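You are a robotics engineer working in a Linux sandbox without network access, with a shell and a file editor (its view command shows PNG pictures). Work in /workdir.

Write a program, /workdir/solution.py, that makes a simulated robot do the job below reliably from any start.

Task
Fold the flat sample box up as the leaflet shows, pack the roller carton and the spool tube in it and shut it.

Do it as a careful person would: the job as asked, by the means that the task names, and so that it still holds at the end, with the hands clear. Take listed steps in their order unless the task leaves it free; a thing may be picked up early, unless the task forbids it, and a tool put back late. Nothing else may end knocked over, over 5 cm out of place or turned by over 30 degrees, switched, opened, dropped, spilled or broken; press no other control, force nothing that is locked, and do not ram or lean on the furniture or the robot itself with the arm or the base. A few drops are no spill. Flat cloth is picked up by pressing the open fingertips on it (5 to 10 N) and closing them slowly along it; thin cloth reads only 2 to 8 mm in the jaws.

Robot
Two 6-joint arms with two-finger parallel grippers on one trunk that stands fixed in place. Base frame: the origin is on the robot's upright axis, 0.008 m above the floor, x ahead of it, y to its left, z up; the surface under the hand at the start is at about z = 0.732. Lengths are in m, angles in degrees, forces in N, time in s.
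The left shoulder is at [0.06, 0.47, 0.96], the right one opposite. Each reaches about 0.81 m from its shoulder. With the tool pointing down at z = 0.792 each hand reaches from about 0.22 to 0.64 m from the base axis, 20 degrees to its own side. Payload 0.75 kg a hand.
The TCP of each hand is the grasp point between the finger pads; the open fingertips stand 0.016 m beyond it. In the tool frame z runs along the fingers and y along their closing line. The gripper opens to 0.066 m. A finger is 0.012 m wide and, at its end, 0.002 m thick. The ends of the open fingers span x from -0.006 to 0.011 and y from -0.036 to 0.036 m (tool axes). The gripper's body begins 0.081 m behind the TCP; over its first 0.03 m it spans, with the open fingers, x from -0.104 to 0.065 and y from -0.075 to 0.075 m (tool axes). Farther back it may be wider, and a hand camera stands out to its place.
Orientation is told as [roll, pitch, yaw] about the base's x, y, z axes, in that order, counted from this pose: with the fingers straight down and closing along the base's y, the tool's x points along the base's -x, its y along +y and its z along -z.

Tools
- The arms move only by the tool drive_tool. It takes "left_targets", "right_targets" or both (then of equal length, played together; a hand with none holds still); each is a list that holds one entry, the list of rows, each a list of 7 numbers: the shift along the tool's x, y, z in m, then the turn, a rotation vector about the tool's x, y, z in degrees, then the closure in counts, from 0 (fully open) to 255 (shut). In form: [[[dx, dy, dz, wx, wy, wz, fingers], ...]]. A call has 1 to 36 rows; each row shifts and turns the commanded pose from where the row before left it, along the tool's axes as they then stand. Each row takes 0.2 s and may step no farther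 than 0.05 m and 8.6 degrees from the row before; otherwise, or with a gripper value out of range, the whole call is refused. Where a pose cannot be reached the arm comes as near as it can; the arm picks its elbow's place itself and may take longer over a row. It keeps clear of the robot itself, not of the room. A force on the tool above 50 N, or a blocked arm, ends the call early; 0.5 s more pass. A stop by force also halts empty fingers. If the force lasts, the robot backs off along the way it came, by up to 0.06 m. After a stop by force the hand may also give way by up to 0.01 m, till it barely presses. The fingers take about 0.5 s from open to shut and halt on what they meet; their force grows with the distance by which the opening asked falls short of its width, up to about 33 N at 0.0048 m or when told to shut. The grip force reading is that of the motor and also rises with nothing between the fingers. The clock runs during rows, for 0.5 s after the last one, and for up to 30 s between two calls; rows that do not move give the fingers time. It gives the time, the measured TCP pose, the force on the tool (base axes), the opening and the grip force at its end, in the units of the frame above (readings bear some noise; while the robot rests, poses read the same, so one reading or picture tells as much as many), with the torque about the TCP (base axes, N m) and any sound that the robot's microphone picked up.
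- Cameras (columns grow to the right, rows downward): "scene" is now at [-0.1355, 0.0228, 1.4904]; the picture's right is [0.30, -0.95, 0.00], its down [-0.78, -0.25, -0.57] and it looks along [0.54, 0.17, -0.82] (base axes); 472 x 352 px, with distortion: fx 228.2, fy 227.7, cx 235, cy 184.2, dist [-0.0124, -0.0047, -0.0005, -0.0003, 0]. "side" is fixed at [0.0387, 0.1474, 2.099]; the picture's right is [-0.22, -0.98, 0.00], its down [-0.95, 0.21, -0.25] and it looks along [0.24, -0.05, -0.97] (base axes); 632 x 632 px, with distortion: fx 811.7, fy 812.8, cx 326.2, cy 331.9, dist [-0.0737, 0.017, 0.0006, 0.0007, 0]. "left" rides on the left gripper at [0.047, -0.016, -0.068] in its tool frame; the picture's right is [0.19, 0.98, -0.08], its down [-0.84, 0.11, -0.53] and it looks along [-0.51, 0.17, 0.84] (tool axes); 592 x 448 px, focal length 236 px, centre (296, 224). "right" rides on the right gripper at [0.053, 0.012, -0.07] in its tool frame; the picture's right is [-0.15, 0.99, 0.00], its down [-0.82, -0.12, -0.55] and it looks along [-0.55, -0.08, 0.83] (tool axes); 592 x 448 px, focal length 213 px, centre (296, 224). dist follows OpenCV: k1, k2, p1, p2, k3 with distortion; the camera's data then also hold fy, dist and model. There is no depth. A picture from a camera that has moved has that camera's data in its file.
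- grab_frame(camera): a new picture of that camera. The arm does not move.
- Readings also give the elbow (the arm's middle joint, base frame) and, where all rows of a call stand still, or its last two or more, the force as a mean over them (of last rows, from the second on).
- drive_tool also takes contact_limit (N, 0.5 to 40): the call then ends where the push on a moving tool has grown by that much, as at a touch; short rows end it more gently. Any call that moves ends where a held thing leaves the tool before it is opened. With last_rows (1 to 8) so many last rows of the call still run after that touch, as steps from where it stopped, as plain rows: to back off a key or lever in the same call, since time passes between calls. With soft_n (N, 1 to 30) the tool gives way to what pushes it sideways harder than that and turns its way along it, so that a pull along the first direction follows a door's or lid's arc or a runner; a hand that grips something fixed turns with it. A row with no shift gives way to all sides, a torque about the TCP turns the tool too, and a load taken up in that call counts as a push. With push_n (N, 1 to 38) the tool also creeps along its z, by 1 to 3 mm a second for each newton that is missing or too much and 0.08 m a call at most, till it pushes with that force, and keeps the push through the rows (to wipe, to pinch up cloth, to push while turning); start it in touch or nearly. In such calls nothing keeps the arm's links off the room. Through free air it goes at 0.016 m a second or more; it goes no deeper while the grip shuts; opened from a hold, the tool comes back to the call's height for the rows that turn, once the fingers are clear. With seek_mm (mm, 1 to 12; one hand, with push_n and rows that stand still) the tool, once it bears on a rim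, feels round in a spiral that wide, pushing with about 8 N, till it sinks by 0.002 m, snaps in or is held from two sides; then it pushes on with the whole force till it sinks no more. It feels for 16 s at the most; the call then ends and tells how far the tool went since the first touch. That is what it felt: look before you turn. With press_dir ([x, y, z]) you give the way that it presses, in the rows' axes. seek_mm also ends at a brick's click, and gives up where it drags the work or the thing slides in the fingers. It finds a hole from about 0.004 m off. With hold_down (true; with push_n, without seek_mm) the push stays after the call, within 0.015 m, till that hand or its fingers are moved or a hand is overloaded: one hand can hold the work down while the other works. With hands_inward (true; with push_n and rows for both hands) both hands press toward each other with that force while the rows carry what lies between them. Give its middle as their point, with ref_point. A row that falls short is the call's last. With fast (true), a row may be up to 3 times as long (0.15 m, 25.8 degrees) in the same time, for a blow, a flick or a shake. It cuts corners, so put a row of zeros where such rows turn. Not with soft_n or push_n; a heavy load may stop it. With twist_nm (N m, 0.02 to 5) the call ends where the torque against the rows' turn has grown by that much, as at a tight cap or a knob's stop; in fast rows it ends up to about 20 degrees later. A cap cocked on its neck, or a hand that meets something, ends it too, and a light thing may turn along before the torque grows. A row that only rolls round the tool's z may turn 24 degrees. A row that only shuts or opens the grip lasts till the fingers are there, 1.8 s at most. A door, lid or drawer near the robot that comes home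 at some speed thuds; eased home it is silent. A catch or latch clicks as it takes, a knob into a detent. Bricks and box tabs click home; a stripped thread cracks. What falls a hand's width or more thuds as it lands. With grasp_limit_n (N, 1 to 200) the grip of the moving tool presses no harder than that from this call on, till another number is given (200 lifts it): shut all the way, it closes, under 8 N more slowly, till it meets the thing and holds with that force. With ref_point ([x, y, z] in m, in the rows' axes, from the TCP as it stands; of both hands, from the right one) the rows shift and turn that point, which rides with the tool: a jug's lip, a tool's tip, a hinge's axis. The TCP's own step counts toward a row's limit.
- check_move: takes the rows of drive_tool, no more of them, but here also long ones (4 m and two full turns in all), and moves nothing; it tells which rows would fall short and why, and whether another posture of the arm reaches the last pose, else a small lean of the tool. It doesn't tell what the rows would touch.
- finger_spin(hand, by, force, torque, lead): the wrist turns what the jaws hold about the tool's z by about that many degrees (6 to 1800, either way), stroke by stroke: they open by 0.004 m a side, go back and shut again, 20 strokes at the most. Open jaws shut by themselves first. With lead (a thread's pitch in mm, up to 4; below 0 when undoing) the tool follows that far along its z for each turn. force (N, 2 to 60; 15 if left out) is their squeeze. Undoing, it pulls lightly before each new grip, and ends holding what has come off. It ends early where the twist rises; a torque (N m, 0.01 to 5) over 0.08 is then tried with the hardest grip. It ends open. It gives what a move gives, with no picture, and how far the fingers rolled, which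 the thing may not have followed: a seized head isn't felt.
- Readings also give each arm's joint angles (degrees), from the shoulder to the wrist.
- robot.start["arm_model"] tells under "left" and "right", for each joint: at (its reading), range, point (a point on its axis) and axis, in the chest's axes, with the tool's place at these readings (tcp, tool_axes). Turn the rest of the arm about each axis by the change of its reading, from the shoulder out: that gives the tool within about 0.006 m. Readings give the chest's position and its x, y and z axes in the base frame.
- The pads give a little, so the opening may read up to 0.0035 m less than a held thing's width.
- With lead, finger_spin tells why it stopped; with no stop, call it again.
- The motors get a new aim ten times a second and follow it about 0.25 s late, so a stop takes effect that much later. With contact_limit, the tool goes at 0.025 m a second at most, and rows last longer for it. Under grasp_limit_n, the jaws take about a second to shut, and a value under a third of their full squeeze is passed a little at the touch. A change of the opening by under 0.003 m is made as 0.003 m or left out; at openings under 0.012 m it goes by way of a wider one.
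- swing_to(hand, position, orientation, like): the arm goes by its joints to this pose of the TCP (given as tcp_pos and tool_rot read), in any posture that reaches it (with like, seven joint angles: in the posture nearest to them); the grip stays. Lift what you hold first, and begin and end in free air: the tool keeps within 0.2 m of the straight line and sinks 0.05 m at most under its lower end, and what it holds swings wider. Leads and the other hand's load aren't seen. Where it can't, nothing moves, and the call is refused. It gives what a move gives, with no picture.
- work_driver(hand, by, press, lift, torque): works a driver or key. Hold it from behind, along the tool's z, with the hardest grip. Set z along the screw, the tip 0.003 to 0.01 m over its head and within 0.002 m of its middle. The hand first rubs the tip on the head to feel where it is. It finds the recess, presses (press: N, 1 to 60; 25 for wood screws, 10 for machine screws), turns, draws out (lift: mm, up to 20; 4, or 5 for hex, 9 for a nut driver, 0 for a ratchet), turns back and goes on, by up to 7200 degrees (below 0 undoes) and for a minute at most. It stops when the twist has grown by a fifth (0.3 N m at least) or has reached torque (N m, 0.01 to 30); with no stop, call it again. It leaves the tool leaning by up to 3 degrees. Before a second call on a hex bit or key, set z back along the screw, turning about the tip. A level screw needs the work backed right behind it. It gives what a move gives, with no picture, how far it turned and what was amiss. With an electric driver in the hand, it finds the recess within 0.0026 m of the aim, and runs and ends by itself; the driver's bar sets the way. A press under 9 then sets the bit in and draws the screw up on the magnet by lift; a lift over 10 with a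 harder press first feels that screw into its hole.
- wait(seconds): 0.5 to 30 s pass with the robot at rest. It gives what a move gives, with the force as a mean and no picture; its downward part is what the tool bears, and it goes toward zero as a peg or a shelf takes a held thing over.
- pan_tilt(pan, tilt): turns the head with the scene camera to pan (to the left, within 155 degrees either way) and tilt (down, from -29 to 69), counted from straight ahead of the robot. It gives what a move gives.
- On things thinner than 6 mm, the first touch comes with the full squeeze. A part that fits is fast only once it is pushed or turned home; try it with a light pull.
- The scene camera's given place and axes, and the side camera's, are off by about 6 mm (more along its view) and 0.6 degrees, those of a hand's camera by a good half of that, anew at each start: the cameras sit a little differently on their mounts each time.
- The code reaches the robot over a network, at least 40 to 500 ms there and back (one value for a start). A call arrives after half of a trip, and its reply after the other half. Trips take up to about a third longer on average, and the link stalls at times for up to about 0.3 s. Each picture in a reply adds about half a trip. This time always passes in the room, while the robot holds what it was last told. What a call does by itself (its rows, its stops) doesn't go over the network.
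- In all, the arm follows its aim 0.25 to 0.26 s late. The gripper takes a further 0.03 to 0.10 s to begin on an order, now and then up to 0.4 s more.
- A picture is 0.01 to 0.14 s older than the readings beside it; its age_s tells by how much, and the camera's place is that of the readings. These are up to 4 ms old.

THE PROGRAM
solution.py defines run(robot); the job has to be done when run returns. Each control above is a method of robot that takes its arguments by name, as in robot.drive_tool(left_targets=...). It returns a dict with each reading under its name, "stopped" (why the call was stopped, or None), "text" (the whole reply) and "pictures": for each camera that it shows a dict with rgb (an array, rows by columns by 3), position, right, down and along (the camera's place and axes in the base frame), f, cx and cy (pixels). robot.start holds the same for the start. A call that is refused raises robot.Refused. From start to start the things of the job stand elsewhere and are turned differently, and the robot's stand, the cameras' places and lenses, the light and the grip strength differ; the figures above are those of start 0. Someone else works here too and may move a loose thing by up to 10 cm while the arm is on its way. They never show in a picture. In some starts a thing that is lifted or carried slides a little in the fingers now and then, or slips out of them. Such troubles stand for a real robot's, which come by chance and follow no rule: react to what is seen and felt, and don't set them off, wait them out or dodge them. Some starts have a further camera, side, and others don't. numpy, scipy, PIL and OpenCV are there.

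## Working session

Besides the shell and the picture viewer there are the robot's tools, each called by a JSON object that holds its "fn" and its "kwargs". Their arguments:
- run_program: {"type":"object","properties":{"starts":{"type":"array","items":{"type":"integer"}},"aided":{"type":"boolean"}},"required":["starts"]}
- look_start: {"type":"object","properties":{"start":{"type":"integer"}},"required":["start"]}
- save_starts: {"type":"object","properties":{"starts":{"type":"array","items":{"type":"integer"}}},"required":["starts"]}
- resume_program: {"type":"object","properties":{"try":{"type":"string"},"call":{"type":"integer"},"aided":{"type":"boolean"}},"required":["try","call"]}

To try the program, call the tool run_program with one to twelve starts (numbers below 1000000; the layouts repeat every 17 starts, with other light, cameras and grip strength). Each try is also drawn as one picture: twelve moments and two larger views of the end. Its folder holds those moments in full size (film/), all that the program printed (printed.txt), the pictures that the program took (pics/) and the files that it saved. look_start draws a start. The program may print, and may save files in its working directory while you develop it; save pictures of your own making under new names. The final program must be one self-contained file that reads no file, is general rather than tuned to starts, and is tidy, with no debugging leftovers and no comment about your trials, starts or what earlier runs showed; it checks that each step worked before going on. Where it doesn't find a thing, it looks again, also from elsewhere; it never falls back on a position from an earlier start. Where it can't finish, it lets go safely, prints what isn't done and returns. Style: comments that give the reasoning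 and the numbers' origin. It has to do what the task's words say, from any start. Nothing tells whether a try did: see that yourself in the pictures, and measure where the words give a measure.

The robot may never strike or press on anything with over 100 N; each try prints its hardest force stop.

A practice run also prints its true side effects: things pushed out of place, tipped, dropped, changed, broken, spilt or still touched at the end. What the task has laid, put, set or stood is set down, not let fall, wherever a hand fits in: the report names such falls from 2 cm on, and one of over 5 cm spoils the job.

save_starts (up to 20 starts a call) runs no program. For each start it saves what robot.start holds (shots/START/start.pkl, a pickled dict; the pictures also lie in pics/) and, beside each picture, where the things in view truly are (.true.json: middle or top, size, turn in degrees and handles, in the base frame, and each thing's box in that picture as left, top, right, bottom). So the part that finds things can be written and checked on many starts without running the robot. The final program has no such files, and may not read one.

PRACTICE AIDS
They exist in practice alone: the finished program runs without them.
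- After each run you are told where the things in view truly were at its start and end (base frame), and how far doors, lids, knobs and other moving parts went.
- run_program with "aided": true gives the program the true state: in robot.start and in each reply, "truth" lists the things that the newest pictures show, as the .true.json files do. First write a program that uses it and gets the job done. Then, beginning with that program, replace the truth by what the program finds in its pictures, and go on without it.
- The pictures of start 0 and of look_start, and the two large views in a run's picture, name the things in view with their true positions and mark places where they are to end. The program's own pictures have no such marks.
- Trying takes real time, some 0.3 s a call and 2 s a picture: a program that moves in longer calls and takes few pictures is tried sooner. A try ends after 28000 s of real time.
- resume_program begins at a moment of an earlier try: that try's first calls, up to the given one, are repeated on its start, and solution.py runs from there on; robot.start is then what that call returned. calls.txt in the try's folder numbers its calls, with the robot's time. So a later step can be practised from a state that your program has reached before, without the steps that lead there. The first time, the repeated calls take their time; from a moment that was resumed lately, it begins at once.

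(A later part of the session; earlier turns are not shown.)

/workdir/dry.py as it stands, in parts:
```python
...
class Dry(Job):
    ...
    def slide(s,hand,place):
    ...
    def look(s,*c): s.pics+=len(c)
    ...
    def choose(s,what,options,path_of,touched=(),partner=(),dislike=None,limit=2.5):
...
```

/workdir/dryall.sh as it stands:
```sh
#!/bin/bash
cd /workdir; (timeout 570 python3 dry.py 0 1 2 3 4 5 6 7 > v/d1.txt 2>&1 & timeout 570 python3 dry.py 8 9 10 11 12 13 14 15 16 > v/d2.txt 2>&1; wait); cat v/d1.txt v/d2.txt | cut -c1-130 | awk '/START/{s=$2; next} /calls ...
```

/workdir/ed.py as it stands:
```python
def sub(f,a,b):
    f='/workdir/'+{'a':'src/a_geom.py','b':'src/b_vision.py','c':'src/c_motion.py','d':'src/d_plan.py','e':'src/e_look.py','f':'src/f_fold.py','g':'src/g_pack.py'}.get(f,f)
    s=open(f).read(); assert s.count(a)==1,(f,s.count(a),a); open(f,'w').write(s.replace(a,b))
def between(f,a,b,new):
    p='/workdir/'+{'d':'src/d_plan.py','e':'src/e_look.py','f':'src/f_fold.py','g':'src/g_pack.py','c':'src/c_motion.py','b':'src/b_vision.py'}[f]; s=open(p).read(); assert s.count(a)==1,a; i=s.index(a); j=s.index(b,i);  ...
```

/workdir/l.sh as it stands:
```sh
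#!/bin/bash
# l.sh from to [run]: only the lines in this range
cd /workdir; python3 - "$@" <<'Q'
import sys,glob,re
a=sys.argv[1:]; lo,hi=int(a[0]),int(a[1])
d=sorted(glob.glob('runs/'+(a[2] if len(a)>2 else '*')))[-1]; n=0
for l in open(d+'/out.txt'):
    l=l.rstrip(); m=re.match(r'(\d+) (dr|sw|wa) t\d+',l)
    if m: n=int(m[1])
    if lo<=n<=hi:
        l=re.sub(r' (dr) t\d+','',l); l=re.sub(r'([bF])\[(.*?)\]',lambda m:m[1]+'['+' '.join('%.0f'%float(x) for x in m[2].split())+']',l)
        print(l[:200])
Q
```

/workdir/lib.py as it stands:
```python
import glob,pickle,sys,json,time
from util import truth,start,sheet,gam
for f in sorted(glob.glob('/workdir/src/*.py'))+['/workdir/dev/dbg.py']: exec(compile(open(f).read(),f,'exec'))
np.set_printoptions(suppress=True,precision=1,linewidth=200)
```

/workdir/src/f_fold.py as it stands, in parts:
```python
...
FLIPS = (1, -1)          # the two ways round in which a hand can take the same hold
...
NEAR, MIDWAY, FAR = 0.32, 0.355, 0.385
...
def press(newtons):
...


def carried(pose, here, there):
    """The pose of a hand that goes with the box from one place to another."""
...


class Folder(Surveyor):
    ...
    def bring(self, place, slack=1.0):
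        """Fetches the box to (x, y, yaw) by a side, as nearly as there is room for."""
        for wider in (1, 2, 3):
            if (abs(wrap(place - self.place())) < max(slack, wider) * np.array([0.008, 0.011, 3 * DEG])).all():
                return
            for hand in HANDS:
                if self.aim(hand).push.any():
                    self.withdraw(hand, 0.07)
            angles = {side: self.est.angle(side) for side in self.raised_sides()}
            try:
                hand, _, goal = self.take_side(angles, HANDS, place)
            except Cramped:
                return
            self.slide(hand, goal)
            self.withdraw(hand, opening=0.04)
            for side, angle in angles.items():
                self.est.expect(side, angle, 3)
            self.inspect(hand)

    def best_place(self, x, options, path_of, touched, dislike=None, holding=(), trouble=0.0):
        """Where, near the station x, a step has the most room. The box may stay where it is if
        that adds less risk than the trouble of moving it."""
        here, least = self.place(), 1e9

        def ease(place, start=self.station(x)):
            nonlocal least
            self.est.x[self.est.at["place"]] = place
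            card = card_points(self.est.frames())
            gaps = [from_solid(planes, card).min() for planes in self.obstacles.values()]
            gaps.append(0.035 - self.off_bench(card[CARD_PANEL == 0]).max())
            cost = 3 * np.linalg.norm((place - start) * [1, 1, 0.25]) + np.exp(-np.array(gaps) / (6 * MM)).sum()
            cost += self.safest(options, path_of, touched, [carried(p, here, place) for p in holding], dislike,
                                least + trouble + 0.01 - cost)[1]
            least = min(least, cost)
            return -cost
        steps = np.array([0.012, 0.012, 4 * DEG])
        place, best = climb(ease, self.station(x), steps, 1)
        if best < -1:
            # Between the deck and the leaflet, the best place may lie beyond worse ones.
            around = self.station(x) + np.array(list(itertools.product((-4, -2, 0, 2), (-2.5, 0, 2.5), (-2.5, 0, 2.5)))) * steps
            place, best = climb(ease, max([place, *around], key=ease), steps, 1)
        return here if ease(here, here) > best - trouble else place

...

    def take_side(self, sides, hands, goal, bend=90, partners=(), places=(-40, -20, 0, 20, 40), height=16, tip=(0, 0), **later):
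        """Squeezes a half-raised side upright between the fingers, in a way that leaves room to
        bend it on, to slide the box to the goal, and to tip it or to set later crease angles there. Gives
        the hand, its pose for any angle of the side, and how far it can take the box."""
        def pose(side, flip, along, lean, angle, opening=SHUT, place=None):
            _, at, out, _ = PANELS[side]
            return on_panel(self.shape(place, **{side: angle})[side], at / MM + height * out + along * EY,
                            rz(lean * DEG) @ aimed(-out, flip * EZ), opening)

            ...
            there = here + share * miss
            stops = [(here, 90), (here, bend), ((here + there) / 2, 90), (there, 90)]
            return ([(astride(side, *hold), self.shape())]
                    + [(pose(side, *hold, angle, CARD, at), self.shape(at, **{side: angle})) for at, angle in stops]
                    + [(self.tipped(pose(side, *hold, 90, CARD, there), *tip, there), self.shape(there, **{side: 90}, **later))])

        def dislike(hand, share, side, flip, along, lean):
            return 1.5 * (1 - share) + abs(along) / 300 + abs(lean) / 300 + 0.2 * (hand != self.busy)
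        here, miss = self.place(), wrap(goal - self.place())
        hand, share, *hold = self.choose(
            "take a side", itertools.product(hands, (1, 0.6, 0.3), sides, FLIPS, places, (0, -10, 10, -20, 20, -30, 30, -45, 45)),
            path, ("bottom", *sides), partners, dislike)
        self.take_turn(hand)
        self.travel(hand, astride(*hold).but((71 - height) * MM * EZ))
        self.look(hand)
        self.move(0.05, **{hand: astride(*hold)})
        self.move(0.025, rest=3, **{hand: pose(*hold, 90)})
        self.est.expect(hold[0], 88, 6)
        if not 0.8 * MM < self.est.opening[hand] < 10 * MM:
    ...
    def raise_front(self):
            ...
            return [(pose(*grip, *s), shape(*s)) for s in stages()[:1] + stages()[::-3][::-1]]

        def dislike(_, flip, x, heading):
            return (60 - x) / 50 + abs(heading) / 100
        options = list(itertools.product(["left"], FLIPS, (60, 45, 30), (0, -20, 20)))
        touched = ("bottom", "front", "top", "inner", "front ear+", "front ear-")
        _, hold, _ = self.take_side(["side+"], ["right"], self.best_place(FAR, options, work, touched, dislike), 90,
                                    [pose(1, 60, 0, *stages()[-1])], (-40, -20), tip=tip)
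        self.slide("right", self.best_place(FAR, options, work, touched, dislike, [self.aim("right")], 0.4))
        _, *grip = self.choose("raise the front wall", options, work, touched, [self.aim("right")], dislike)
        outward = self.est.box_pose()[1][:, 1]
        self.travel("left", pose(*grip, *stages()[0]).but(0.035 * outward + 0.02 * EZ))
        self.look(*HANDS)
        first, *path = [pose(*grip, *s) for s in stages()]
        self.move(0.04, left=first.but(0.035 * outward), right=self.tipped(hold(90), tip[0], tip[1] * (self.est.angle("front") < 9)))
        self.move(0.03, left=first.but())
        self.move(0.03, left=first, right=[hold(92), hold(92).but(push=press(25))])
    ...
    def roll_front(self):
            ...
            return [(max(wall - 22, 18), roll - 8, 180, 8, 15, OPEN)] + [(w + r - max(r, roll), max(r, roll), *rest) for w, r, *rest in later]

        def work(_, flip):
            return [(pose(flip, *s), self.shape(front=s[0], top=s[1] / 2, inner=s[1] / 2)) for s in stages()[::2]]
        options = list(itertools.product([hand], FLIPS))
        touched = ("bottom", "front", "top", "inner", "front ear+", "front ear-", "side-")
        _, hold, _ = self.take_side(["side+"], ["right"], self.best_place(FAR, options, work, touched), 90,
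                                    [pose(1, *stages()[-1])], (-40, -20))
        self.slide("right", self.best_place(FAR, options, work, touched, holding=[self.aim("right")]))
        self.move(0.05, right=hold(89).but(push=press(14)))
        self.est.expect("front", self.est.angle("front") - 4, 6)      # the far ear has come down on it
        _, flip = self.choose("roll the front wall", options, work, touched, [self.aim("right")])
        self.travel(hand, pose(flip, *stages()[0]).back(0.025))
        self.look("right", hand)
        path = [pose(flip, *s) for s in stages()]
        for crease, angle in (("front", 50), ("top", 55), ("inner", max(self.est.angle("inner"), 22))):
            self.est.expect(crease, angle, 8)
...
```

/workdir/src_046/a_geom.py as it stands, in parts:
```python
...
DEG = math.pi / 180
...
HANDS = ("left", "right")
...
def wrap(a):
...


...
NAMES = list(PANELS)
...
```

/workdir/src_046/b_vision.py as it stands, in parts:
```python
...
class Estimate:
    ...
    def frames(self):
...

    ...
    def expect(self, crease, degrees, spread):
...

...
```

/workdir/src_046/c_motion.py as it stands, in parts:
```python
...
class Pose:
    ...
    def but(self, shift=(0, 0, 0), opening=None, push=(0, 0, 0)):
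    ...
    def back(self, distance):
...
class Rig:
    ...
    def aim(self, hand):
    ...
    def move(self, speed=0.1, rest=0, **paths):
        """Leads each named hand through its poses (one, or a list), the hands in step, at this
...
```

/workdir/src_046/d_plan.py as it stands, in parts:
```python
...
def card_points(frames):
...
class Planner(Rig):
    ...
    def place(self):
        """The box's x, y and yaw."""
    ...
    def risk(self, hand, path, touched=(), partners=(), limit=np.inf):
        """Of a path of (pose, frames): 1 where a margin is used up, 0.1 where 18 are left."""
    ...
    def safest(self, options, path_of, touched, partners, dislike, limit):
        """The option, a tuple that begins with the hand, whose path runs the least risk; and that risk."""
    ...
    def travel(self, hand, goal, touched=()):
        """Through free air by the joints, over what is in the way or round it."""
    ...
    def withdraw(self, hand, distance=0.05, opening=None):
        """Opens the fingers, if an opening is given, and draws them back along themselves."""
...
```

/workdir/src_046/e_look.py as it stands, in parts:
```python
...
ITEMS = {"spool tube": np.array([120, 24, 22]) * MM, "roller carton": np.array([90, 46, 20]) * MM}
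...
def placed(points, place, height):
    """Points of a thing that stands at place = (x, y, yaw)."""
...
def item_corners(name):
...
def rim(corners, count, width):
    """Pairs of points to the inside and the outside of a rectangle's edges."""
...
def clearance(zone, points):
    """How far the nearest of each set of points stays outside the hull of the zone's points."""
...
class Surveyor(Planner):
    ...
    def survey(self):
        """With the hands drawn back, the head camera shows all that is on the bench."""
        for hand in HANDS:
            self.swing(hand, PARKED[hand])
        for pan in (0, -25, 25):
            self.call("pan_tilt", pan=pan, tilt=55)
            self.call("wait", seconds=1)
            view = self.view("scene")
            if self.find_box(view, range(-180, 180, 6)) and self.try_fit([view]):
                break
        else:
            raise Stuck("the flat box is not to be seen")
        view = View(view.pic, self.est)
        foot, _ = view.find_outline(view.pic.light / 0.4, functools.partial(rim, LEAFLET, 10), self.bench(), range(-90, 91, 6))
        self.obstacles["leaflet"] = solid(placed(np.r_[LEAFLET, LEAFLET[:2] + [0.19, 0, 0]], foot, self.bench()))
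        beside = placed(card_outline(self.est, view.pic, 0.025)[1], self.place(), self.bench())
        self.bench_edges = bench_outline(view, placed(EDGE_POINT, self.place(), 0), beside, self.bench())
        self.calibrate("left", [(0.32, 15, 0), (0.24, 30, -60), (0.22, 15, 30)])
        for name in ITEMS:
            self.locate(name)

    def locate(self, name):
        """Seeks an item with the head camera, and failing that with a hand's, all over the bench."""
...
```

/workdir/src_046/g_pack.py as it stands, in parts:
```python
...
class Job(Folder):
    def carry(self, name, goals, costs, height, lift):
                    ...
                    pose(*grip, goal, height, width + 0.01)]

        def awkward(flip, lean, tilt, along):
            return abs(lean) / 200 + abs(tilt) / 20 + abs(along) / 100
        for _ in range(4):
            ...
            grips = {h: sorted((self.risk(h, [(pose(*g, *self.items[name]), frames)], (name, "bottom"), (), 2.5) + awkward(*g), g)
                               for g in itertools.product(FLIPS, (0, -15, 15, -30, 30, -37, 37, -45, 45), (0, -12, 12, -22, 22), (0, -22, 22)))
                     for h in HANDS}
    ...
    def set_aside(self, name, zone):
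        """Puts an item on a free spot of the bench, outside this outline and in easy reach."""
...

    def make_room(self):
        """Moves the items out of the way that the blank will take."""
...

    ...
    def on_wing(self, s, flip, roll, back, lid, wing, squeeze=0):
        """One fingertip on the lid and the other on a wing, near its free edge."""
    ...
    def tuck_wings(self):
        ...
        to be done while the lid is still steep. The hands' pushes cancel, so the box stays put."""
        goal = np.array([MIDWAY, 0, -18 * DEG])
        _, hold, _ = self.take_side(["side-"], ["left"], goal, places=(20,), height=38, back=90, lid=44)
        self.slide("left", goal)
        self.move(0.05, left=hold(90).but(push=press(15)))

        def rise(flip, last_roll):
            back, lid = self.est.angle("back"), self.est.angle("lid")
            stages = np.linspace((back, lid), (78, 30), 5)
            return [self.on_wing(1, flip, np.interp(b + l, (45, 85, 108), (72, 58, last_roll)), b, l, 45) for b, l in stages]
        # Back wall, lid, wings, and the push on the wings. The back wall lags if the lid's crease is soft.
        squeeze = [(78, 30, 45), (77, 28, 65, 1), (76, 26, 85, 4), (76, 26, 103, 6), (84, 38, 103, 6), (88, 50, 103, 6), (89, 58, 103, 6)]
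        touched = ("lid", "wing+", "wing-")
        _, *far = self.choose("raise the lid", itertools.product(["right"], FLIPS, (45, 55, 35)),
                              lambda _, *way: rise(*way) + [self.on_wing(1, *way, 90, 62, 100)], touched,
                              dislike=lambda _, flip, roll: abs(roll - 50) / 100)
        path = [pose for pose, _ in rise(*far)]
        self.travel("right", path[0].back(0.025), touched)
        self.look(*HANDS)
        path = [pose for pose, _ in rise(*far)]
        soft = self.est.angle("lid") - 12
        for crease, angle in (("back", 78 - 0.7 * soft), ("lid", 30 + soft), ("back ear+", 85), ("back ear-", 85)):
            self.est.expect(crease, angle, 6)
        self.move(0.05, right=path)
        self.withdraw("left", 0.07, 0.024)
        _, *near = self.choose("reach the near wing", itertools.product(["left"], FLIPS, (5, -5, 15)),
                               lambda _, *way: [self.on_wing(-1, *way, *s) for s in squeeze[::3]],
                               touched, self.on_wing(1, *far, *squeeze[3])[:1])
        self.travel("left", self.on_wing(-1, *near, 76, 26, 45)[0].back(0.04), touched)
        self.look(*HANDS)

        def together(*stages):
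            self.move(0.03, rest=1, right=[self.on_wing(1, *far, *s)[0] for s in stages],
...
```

```bash
cd /workdir && python3 - <<'E'
from ed import *
sub('g','(0, -12, 12, -22, 22), (0, -22, 22)))','(0, -10, 10), (0, -22, 22)))')
sub('g','abs(tilt) / 20 +','abs(tilt) / 12 +')
sub('g','''        for name in ITEMS:
            if clearance(zone, placed(rim(item_corners(name)[[0, 2, 6, 4]], 6, 0)[0], *self.items[name])) < 0.015:
                self.set_aside(name, zone)
''','''        for name in [*ITEMS] * 2:
            if clearance(zone, placed(rim(item_corners(name)[[0, 2, 6, 4]], 6, 0)[0], *self.items[name])) < 0.015:
                try:
                    self.set_aside(name, zone)
                except Cramped:
                    self.fetch(name)
''')
sub('g','''    def make_room(self):''','''    def fetch(self, name):
        """An item that is only just in reach cannot be taken far; it is first brought nearer."""
        self.set_aside(name, card_points(self.est.frames()))

    def make_room(self):''')
sub('g','''                except Cramped:
                    self.set_aside(name, card_points(self.est.frames()))''','''                except Cramped:
                    self.fetch(name)''')
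sub('f','''            cost += self.safest(options, path_of, touched, [carried(p, here, place) for p in holding], dislike,
                                least + trouble + 0.01 - cost)[1]''','''            partners = [carried(self.aim(hand), here, place) for hand in holders]
            cost += sum(self.risk(hand, [(pose, self.est.frames())], NAMES) for hand, pose in zip(holders, partners))
            cost += self.safest(options, path_of, touched, partners, dislike, least + trouble + 0.01 - cost)[1]''')
sub('f','dislike=None, holding=(), trouble=0.0):','dislike=None, holders=(), trouble=0.0):')
sub('f','''dislike, [self.aim("right")], 0.4))''','''dislike, ["right"], 0.4))''')
sub('f','''holding=[self.aim("right")]))''','''holders=["right"]))''')
E
./l.sh 429 456 046_start10 | cut -c1-210; python3 t25.py 046 back,lid,flap x | cut -c1-250
```

```text
429 wa t1157
CHECKPOINT 12 046_start10 429 t1157
STEP 12 shut the lid
  plan take a side left 1 side- -1 20 -45 | card=4 0s
430 L b[-86 21 68] e[0.2 -1.4 -0.5] F[3 -2 -3] w24.0
   fit left 0.85 [-3.0 10.7 0.4] 1.3 wing+=63(59)
432 L b[-87 23 36] e[-0.9 0.5 0.7] F[-1 1 2] w24.0
433 L b[-87 22 36] e[-0.1 -0.9 0.3] F[-1 1 1] w1.8
434 L b[-110 38 36] e[-0.7 0.3 0.6] F[-1 1 1] w1.8 box [359 -8 740] -18 t0
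435 L b[-87 22 36] e[-0.6 0.1 0.3] F[-1 -0 11] w1.8
  plan raise the lid right 1 55 |  0s
436 R b[80 -196 116] e[-1.1 -1.3 -0.8] F[-2 -1 2] w65.8
   fit left 0.98 [-3.5 8.9 0.4] 0.6 wing+=63(59)
   fit right 0.63 [-2.8 8.2 0.4] 0.8
439 R b[75 -47 137] e[-0.2 0.6 0.1] F[-2 -4 2] w65.9  be+=89 be-=89 lid=17
440 L b[-88 70 85] e[-1.8 -2.2 -0.3] F[3 -2 -3] w23.8  back=88
  plan reach the near wing left -1 15 | card=8 0s
441 L b[-119 15 203] e[-0.6 -0.6 1.3] F[-0 0 0] w63.2
442 L b[-84 -71 182] e[-1.5 0.6 1.7] F[-2 4 -0] w63.2
   fit left 0.53 [-1.8 9.7 0.4] 0.5 back=81(88) be+=85(89) be-=85(89) lid=23(17)
   fit right 0.78 [-2.1 8.3 0.5] 0.6 be+=85(89) be-=85(89) fe+=85(90)
445 L b[-46 16 95] e[8.4 4.1 3.8] F[-1 -1 5] w56.6 R b[36 16 87] e[-17.3 2.4 -1.9] F[-1 -3 1] w56.5 box [379 49 740] 12 t0 lid=38 wing-=94
MISHAP 445 a wing sits on a side @ shut>tuck_wings
446 L b[-93 7 147] e[-1.8 0.8 -3.2] F[2 -2 -2] w65.9 box [345 108 740] 11 t0 back=74 lid=22 wing-=56
447 sw t1211 L b[-95 11 151] e[-3.8 4.4 1.1] F[0 -0 -2] w65.9
448 sw t1213 L b[-209 415 237] e[-117.8 409.1 66.3] F[2 1 1] w65.9 box [371 136 740] 18 t0 back=55 lid=16
449 R b[89 -34 123] e[-1.5 -0.4 -1.3] F[4 4 -2] w65.6  back=46 be+=86
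450 sw t1218 R b[86 -38 136] e[-4.2 -4.1 11.6] F[1 -0 -2] w65.6
451 sw t1220 R b[-58 -333 237] e[-149.1 -299.3 78.1] F[0 3 0] w65.6
452 L b[-13 34 254] e[-3.1 -0.0 0.3] F[-5 3 -3] w65.9
   fit left 0.03 [-15.3 -135.3 0.5] -34.8 lid=30(16) wing+=40(59) wing-=40(56)
   fit scene 0.01 [-15.4 -134.9 0.5] -34.7 back=60(46) lid=39(16) wing+=40(59) wing-=40(56)
   fit left 0.26 [17.2 -62.7 0.5] 1.5 back=66(46) lid=26(16) wing+=79(59)
   fit scene 0.28 [18.6 -64.9 0.5] 1.4 back=67(46) lid=26(16) wing+=79(59)
   fit left 0.03 [-15.3 -135.4 0.5] -34.8 back=33(46) lid=30(16) wing+=40(59) wing-=40(56)
   fit scene 0.01 [-15.4 -135.0 0.5] -34.7 back=33(46) lid=30(16) wing+=40(59) wing-=40(56)
   fit left 0.03 [-15.9 -135.8 0.5] -35.2 back=69(46) lid=35(16) wing+=40(59) wing-=40(56)
   fit scene 0.01 [-15.9 -135.5 0.5] -35.1 back=69(46) lid=35(16) wing+=40(59) wing-=40(56)
   fit left 0.04 [-15.4 -135.4 0.5] -34.8 back=8(46) lid=30(16) wing+=40(59) wing-=40(56)
   fit scene 0.01 [-15.5 -135.1 0.5] -34.8 back=8(46) lid=30(16) wing+=40(59) wing-=40(56)
   fit left 0.03 [-15.7 -135.6 0.5] -35.0 back=88(46) lid=30(16) wing+=40(59) wing-=40(56)
   fit scene 0.02 [-15.9 -136.2 0.5] -34.9 back=86(46) lid=33(16) wing+=40(59) wing-=37(56)
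   fit left 0.03 [-15.3 -135.3 0.5] -34.8 wing+=40(59) wing-=40(56)
   fit scene 0.01 [-15.4 -135.0 0.5] -34.7 wing+=40(59) wing-=40(56)
   fit left 0.03 [-15.5 -135.5 0.5] -34.9 back=55(46) lid=51(16) wing+=40(59) wing-=40(56)
   fit scene 0.01 [-15.6 -135.4 0.5] -34.8 back=53(46) flap=55(51) lid=52(16) wing+=40(59) wing-=40(56)
   fit left 0.03 [-15.2 -135.4 0.5] -34.7 lid=-10(16) wing+=40(59) wing-=40(56)
   fit scene 0.01 [-15.3 -135.1 0.5] -34.6 lid=-10(16) wing+=40(59) wing-=40(56)
   fit left 0.03 [-15.6 -135.6 0.5] -34.9 lid=73(16) wing+=40(59) wing-=40(56)
   fit scene 0.01 [-15.6 -134.6 0.5] -34.9 lid=70(16) wing+=40(59) wing-=40(56)
   fit left 0.03 [-15.3 -135.3 0.5] -34.8 flap=37(51) lid=30(16) wing+=40(59) wing-=40(56)
   fit scene 0.01 [-15.3 -134.9 0.5] -34.7 back=60(46) flap=38(51) lid=39(16) wing+=40(59) wing-=40(56)
   fit left 0.03 [-15.3 -135.3 0.5] -34.8 flap=67(51) lid=30(16) wing+=40(59) wing-=40(56)
   fit scene 0.01 [-15.4 -134.9 0.5] -34.7 back=59(46) flap=67(51) lid=38(16) wing+=40(59) wing-=40(56)
   fit left 0.04 [-15.3 -135.3 0.5] -34.8 flap=12(51) lid=30(16) wing+=40(59) wing-=40(56)
   fit scene 0.01 [-15.5 -134.9 0.5] -34.7 back=62(46) flap=14(51) lid=41(16) wing+=40(59) wing-=40(56)
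   fit left 0.03 [-15.3 -135.3 0.5] -34.8 flap=92(51) lid=30(16) wing+=40(59) wing-=40(56)
   fit scene 0.01 [-15.4 -134.9 0.5] -34.7 back=60(46) flap=91(51) lid=39(16) wing+=40(59) wing-=40(56)
   fit left 0.03 [-15.5 -135.2 0.5] -34.9 be+=77(86) lid=30(16) wing+=40(59) wing-=40(56)
   fit scene 0.01 [-15.6 -134.7 0.5] -34.8 back=59(46) be+=76(86) lid=39(16) wing+=40(59) wing-=40(56)
   fit left 0.03 [-16.1 -135.6 0.5] -35.3 lid=30(16) wing+=40(59) wing-=40(56)
   fit scene 0.01 [-16.2 -135.2 0.5] -35.3 back=60(46) lid=39(16) wing+=40(59) wing-=40(56)
   fit left 0.02 [-15.2 -135.5 0.5] -34.8 be+=43(86) lid=30(16) wing+=40(59) wing-=40(56)
   fit scene 0.01 [-15.3 -135.0 0.5] -34.7 back=60(46) be+=43(86) lid=39(16) wing+=40(59) wing-=40(56)
   fit left 0.03 [-15.3 -135.3 0.5] -34.8 lid=30(16) wing+=25(59) wing-=40(56)
   fit scene 0.01 [-15.4 -134.9 0.5] -34.7 back=60(46) lid=39(16) wing+=25(59) wing-=40(56)
   fit left 0.03 [-15.3 -135.3 0.5] -34.8 lid=30(16) wing-=40(56)
   fit scene 0.01 [-15.3 -134.9 0.5] -34.7 back=60(46) lid=39(16) wing-=40(56)
   fit left 0.03 [-15.3 -135.3 0.5] -34.8 lid=30(16) wing+=0(59) wing-=40(56)
   fit scene 0.01 [-15.4 -134.9 0.5] -34.7 back=60(46) lid=39(16) wing+=0(59) wing-=40(56)
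   fit left 0.03 [-15.3 -135.3 0.5] -34.8 lid=30(16) wing+=80(59) wing-=40(56)
   fit scene 0.01 [-15.3 -134.9 0.5] -34.7 back=60(46) lid=39(16) wing+=80(59) wing-=40(56)
   fit left 0.03 [-15.3 -135.3 0.5] -34.8 be-=70(86) lid=30(16) wing+=40(59) wing-=40(56)
   fit scene 0.01 [-15.4 -134.9 0.5] -34.7 back=60(46) be-=70(86) lid=39(16) wing+=40(59) wing-=40(56)
   fit left 0.03 [-15.3 -135.3 0.5] -34.7 be-=100(86) lid=30(16) wing+=40(59) wing-=40(56)
   fit scene 0.01 [-15.3 -134.9 0.5] -34.7 back=60(46) be-=100(86) lid=39(16) wing+=40(59) wing-=40(56)
   fit left 0.03 [-15.3 -135.3 0.5] -34.8 be-=45(86) lid=30(16) wing+=40(59) wing-=40(56)
   fit scene 0.01 [-15.4 -134.9 0.5] -34.7 back=60(46) be-=45(86) lid=39(16) wing+=40(59) wing-=40(56)
   fit left 0.03 [-15.3 -135.3 0.5] -34.8 lid=30(16) wing+=40(59) wing-=25(56)
   fit scene 0.01 [-15.4 -134.9 0.5] -34.7 back=60(46) lid=39(16) wing+=40(59) wing-=25(56)
   fit left 0.03 [-15.3 -135.3 0.5] -34.8 lid=30(16) wing+=40(59)
   fit scene 0.01 [-15.4 -134.9 0.5] -34.7 back=60(46) lid=39(16) wing+=40(59)
   fit left 0.03 [-15.3 -135.3 0.5] -34.8 lid=30(16) wing+=40(59) wing-=0(56)
   fit scene 0.01 [-15.4 -134.9 0.5] -34.7 back=60(46) lid=39(16) wing+=40(59) wing-=0(56)
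   fit left 0.03 [-15.3 -135.3 0.5] -34.8 lid=30(16) wing+=40(59) wing-=80(56)
   fit scene 0.01 [-15.4 -134.9 0.5] -34.7 back=60(46) lid=39(16) wing+=40(59) wing-=80(56)
455 L b[35 -18 260] e[0.8 -0.3 0.7] F[-3 4 -2] w65.9  be-=86
   fit left 0.77 [-4.8 6.8 0.6] 1.0 wing+=40(59) wing-=38(56)
   fit scene 0.77 [-6.0 8.6 0.6] 1.0 wing+=46(59) wing-=44(56)
   fit left 0.76 [-4.9 6.6 0.6] 0.9 wing+=40(59) wing-=42(56)
   fit scene 0.78 [-5.7 8.6 0.6] 1.0 wing+=46(59) wing-=45(56)
   fit left 0.54 [-4.6 6.4 0.6] 1.0 back=62(46) lid=34(16) wing+=40(59) wing-=44(56)
   fit scene 0.48 [-5.8 8.3 0.6] 0.9 back=62(46) lid=33(16) wing+=40(59) wing-=46(56)
   fit left 0.59 [-4.7 6.6 0.6] 1.0 back=13(46) lid=22(16) wing+=40(59) wing-=44(56)
   fit scene 0.49 [-5.9 8.9 0.6] 0.9 back=13(46) lid=23(16) wing+=40(59) wing-=44(56)
   fit left 0.48 [-4.7 8.4 0.5] 1.3 back=90(46) lid=27(16) wing+=40(59) wing-=44(56)
   fit scene 0.55 [-6.4 9.9 0.5] 1.0 back=90(46) lid=27(16) wing+=40(59) wing-=43(56)
   fit left 0.70 [-5.2 6.3 0.5] 0.9 back=51(46) lid=0(16) wing+=40(59) wing-=43(56)
   fit scene 0.62 [-5.4 8.8 0.6] 1.0 back=52(46) flap=56(51) lid=2(16) wing+=43(59) wing-=50(56)
   fit left 0.77 [-4.7 6.6 0.6] 1.0 wing+=40(59) wing-=42(56)
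   fit scene 0.77 [-5.8 8.5 0.6] 1.0 wing+=46(59) wing-=44(56)
   fit left 0.53 [-4.8 6.8 0.6] 1.0 lid=55(16) wing+=40(59) wing-=44(56)
   fit scene 0.55 [-5.9 8.4 0.6] 0.9 flap=60(51) lid=55(16) wing+=40(59) wing-=45(56)
   fit left 0.76 [-4.4 6.7 0.6] 1.0 wing+=49(59) wing-=43(56)
   fit scene 0.77 [-5.9 8.4 0.6] 1.0 wing+=53(59) wing-=44(56)
   fit left 0.62 [-4.5 6.6 0.6] 1.0 flap=67(51) wing+=47(59) wing-=43(56)
   fit scene 0.78 [-6.0 8.5 0.6] 1.0 flap=68(51) wing+=51(59) wing-=44(56)
   fit left 0.72 [-4.4 6.6 0.6] 1.0 flap=11(51) wing+=48(59) wing-=43(56)
   fit scene 0.71 [-6.0 8.5 0.6] 1.0 flap=11(51) wing+=52(59) wing-=44(56)
   fit left 0.78 [-4.9 6.6 0.6] 0.9 flap=96(51) lid=2(16) wing+=46(59) wing-=43(56)
   fit scene 0.52 [-5.6 8.6 0.6] 0.9 flap=94(51) lid=1(16) wing+=47(59) wing-=43(56)
   fit left 0.77 [-4.5 6.6 0.6] 1.0 wing+=31(59) wing-=43(56)
   fit scene 0.78 [-6.0 8.4 0.6] 0.9 wing+=40(59) wing-=45(56)
   fit left 0.77 [-4.5 6.6 0.6] 1.0 wing+=64(59) wing-=43(56)
   fit scene 0.78 [-5.9 8.3 0.6] 1.0 wing+=64(59) wing-=44(56)
   fit left 0.77 [-4.5 6.6 0.6] 1.0 wing+=6(59) wing-=43(56)
   fit scene 0.74 [-5.9 8.3 0.6] 0.9 wing+=7(59) wing-=45(56)
   fit left 0.77 [-4.5 6.6 0.6] 1.0 wing+=86(59) wing-=43(56)
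   fit scene 0.78 [-5.7 8.3 0.6] 1.0 wing+=77(59) wing-=44(56)
  plan take a side left 1 side- -1 20 20 | wrist=-2 deck=6 card=-14 0s
MISHAP 457 there is no room to take a side @ shut>tuck_wings>take_side>choose
start1: 302:9/8/-4 303:12/18/-10 304:86/24/-14 306:41/21/-3 353:41/15/86 355:41/17/55 356:38/17/50 408:38/40/50 409:71/40/50 414:71/60/50 415:71/64/50 416:90/64/50 425:90/77/106 426:90/78/96 427:90/90/90 
start10: 334:11/8/-5 335:14/16/-10 336:90/17/-12 338:50/10/0 339:45/10/0 358:44/6/0 377:38/10/89 379:41/9/57 380:41/9/51 439:41/17/51 440:88/17/51 445:90/38/51 446:74/22/51 448:55/16/51 449:46/16/51 
start11: 
start12: 317:12/9/-6 318:15/16/-10 319:90/15/-10 321:54/5/0 322:44/3/0 365:41/5/89 367:42/4/56 368:42/3/51 428:42/11/51 429:90/11/51 434:90/52/51 435:90/58/51 440:90/64/53 446:89/81/102 447:87/84/93 448:90/93/87 
start13: 
start16: 285:11/10/-6 286:14/17/-11 287:90/17/-12 289:50/12/-2 290:45/10/-1 307:49/9/-1 308:44/9/-1 317:45/5/-1 324:42/9/-1 329:42/10/88 331:41/9/57 332:41/9/51 382:41/17/51 383:87/17/51 388:87/56/51 389:87/61/51 400:90/81/107 401:89/82/94 402:90/92/
start5: 
start6: 305:11/9/-5 306:14/16/-9 307:84/23/-11 309:42/22/-4 336:47/20/-1 356:42/22/-1 357:42/16/84 359:38/20/54 360:38/20/48 368:32/20/48 412:32/42/48 413:70/42/48 418:70/63/48 420:90/64/48 430:90/80/102 431:90/80/96 432:90/90/90 
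start8: 286:11/9/-6 287:14/17/-10 288:90/17/-12 290:48/13/-2 306:44/12/-1 309:49/11/-1 310:45/11/-1 335:42/11/88 337:43/11/56 338:43/11/50 403:43/20/50 404:86/20/50 409:86/56/50 410:86/61/50 411:90/61/50 415:90/65/55 421:90/81/107 422:89/83/94 423:90
```

```bash
cd /workdir && python3 - <<'E'
from ed import *
between('g','''        goal = np.array([MIDWAY, 0, -18 * DEG])''','''        def together(''','''        goal = np.array([MIDWAY, 0, -18 * DEG])
        self.bring(goal, 6)
        _, hold, goal = self.take_side(["side-"], ["left"], goal, places=(20,), back=90, lid=47)
        self.slide("left", goal)
        self.move(0.05, left=hold(90).but(push=press(15)))

        def rise(flip, last_roll):
            """There and back again: a fresh crease is so stiff that it would shove the loose box."""
            stages = [*np.linspace((self.est.angle("back"), self.est.angle("lid")), (80, 28), 5), (90, 47), (80, 33)]
            return [self.on_wing(1, flip, np.interp(b + l, (45, 85, 108), (72, 58, last_roll)), b, l, 45) for b, l in stages]
        # Back wall, lid, wings, and the push on the wings.
        squeeze = [(80, 33, 45), (79, 32, 65, 1), (78, 31, 85, 4), (78, 31, 103, 6), (85, 40, 103, 6), (88, 50, 103, 6), (89, 58, 103, 6)]
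        touched = ("lid", "wing+", "wing-")
        _, *far = self.choose("raise the lid", itertools.product(["right"], FLIPS, (45, 55, 35)),
                              lambda _, *way: rise(*way) + [self.on_wing(1, *way, 90, 62, 100)], touched,
                              dislike=lambda _, flip, roll: abs(roll - 50) / 100)
        self.travel("right", rise(*far)[0][0].back(0.025), touched)
        self.look(*HANDS)
        path = [pose for pose, _ in rise(*far)]
        for crease, angle in (("back", 77), ("lid", 37), ("back ear+", 85), ("back ear-", 85)):
            self.est.expect(crease, angle, 6)
        self.move(0.05, rest=15, right=path[:-1])
        self.move(0.05, right=path[-1])
        self.withdraw("left", 0.07, 0.024)
        _, *near = self.choose("reach the near wing", itertools.product(["left"], FLIPS, (5, -5, 15)),
                               lambda _, *way: [self.on_wing(-1, *way, *s) for s in squeeze[::3]],
                               touched, self.on_wing(1, *far, *squeeze[3])[:1])
        self.travel("left", self.on_wing(-1, *near, *squeeze[0])[0].back(0.04), touched)
        self.look(*HANDS)

''')
sub('f','places=(-40, -20, 0, 20, 40), height=16, tip=(0, 0), **later):','places=(-40, -20, 0, 20, 40), tip=(0, 0), **later):')
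sub('f','''        here, miss = self.place(), wrap(goal - self.place())
''','''        here, miss = self.place(), wrap(goal - self.place())
        height = 38 if self.est.angle("back") > 25 else 16       # mm from the crease; above what may lie in the box
''')
E
grep -n "height=" src/*.py; sed -i 's/holding=()/holders=()/' dry.py; ./dryall.sh; python3 dry.py 11 5 -v | grep -E "carry|START"
```

```text
src/f_fold.py:141:        def pose(side, flip, along, lean, tilt, width, height=0, inset=12):
2:   11  carry the spool tube right (-1, 15, 0, 0) 0 3.142 | roller carton=-0 0s
5:   8 NO ROOM raise the back right 1 0 | reach=-17 leaflet=1 0s
5:   12  move the right hand right 0.09 0.08 | leaflet=-0 0s
11:   1 NO ROOM carry the roller carton right (-1, 45, -10, 22) 41 3.142 | reach=-48 3s
11:   1  move the right hand right 0.15 0.08 | reach=-3 0s
START 11
   1  carry the spool tube left (1, 0, 0, 0) 1 0 | 0s
   1 NO ROOM carry the roller carton right (-1, 45, -10, 22) 41 3.142 | reach=-48 3s
   1  carry the roller carton left (1, -30, -10, 0) 1 0 | reach=10 1s
   10  carry the roller carton left (-1, 0, 0, 0) 0 0 | card=12 0s
   11  carry the spool tube left (1, 15, 0, 0) 0 3.142 | roller carton=4 card=14 0s
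START 5
   1  carry the spool tube left (1, 0, 0, 0) 0 3.142 | 0s
   10  carry the roller carton right (1, -37, 0, -22) 0 0 | reach=9 card=1 0s
   11  carry the spool tube left (-1, 15, 0, 0) 0 3.142 | roller carton=10 card=14 0s
```

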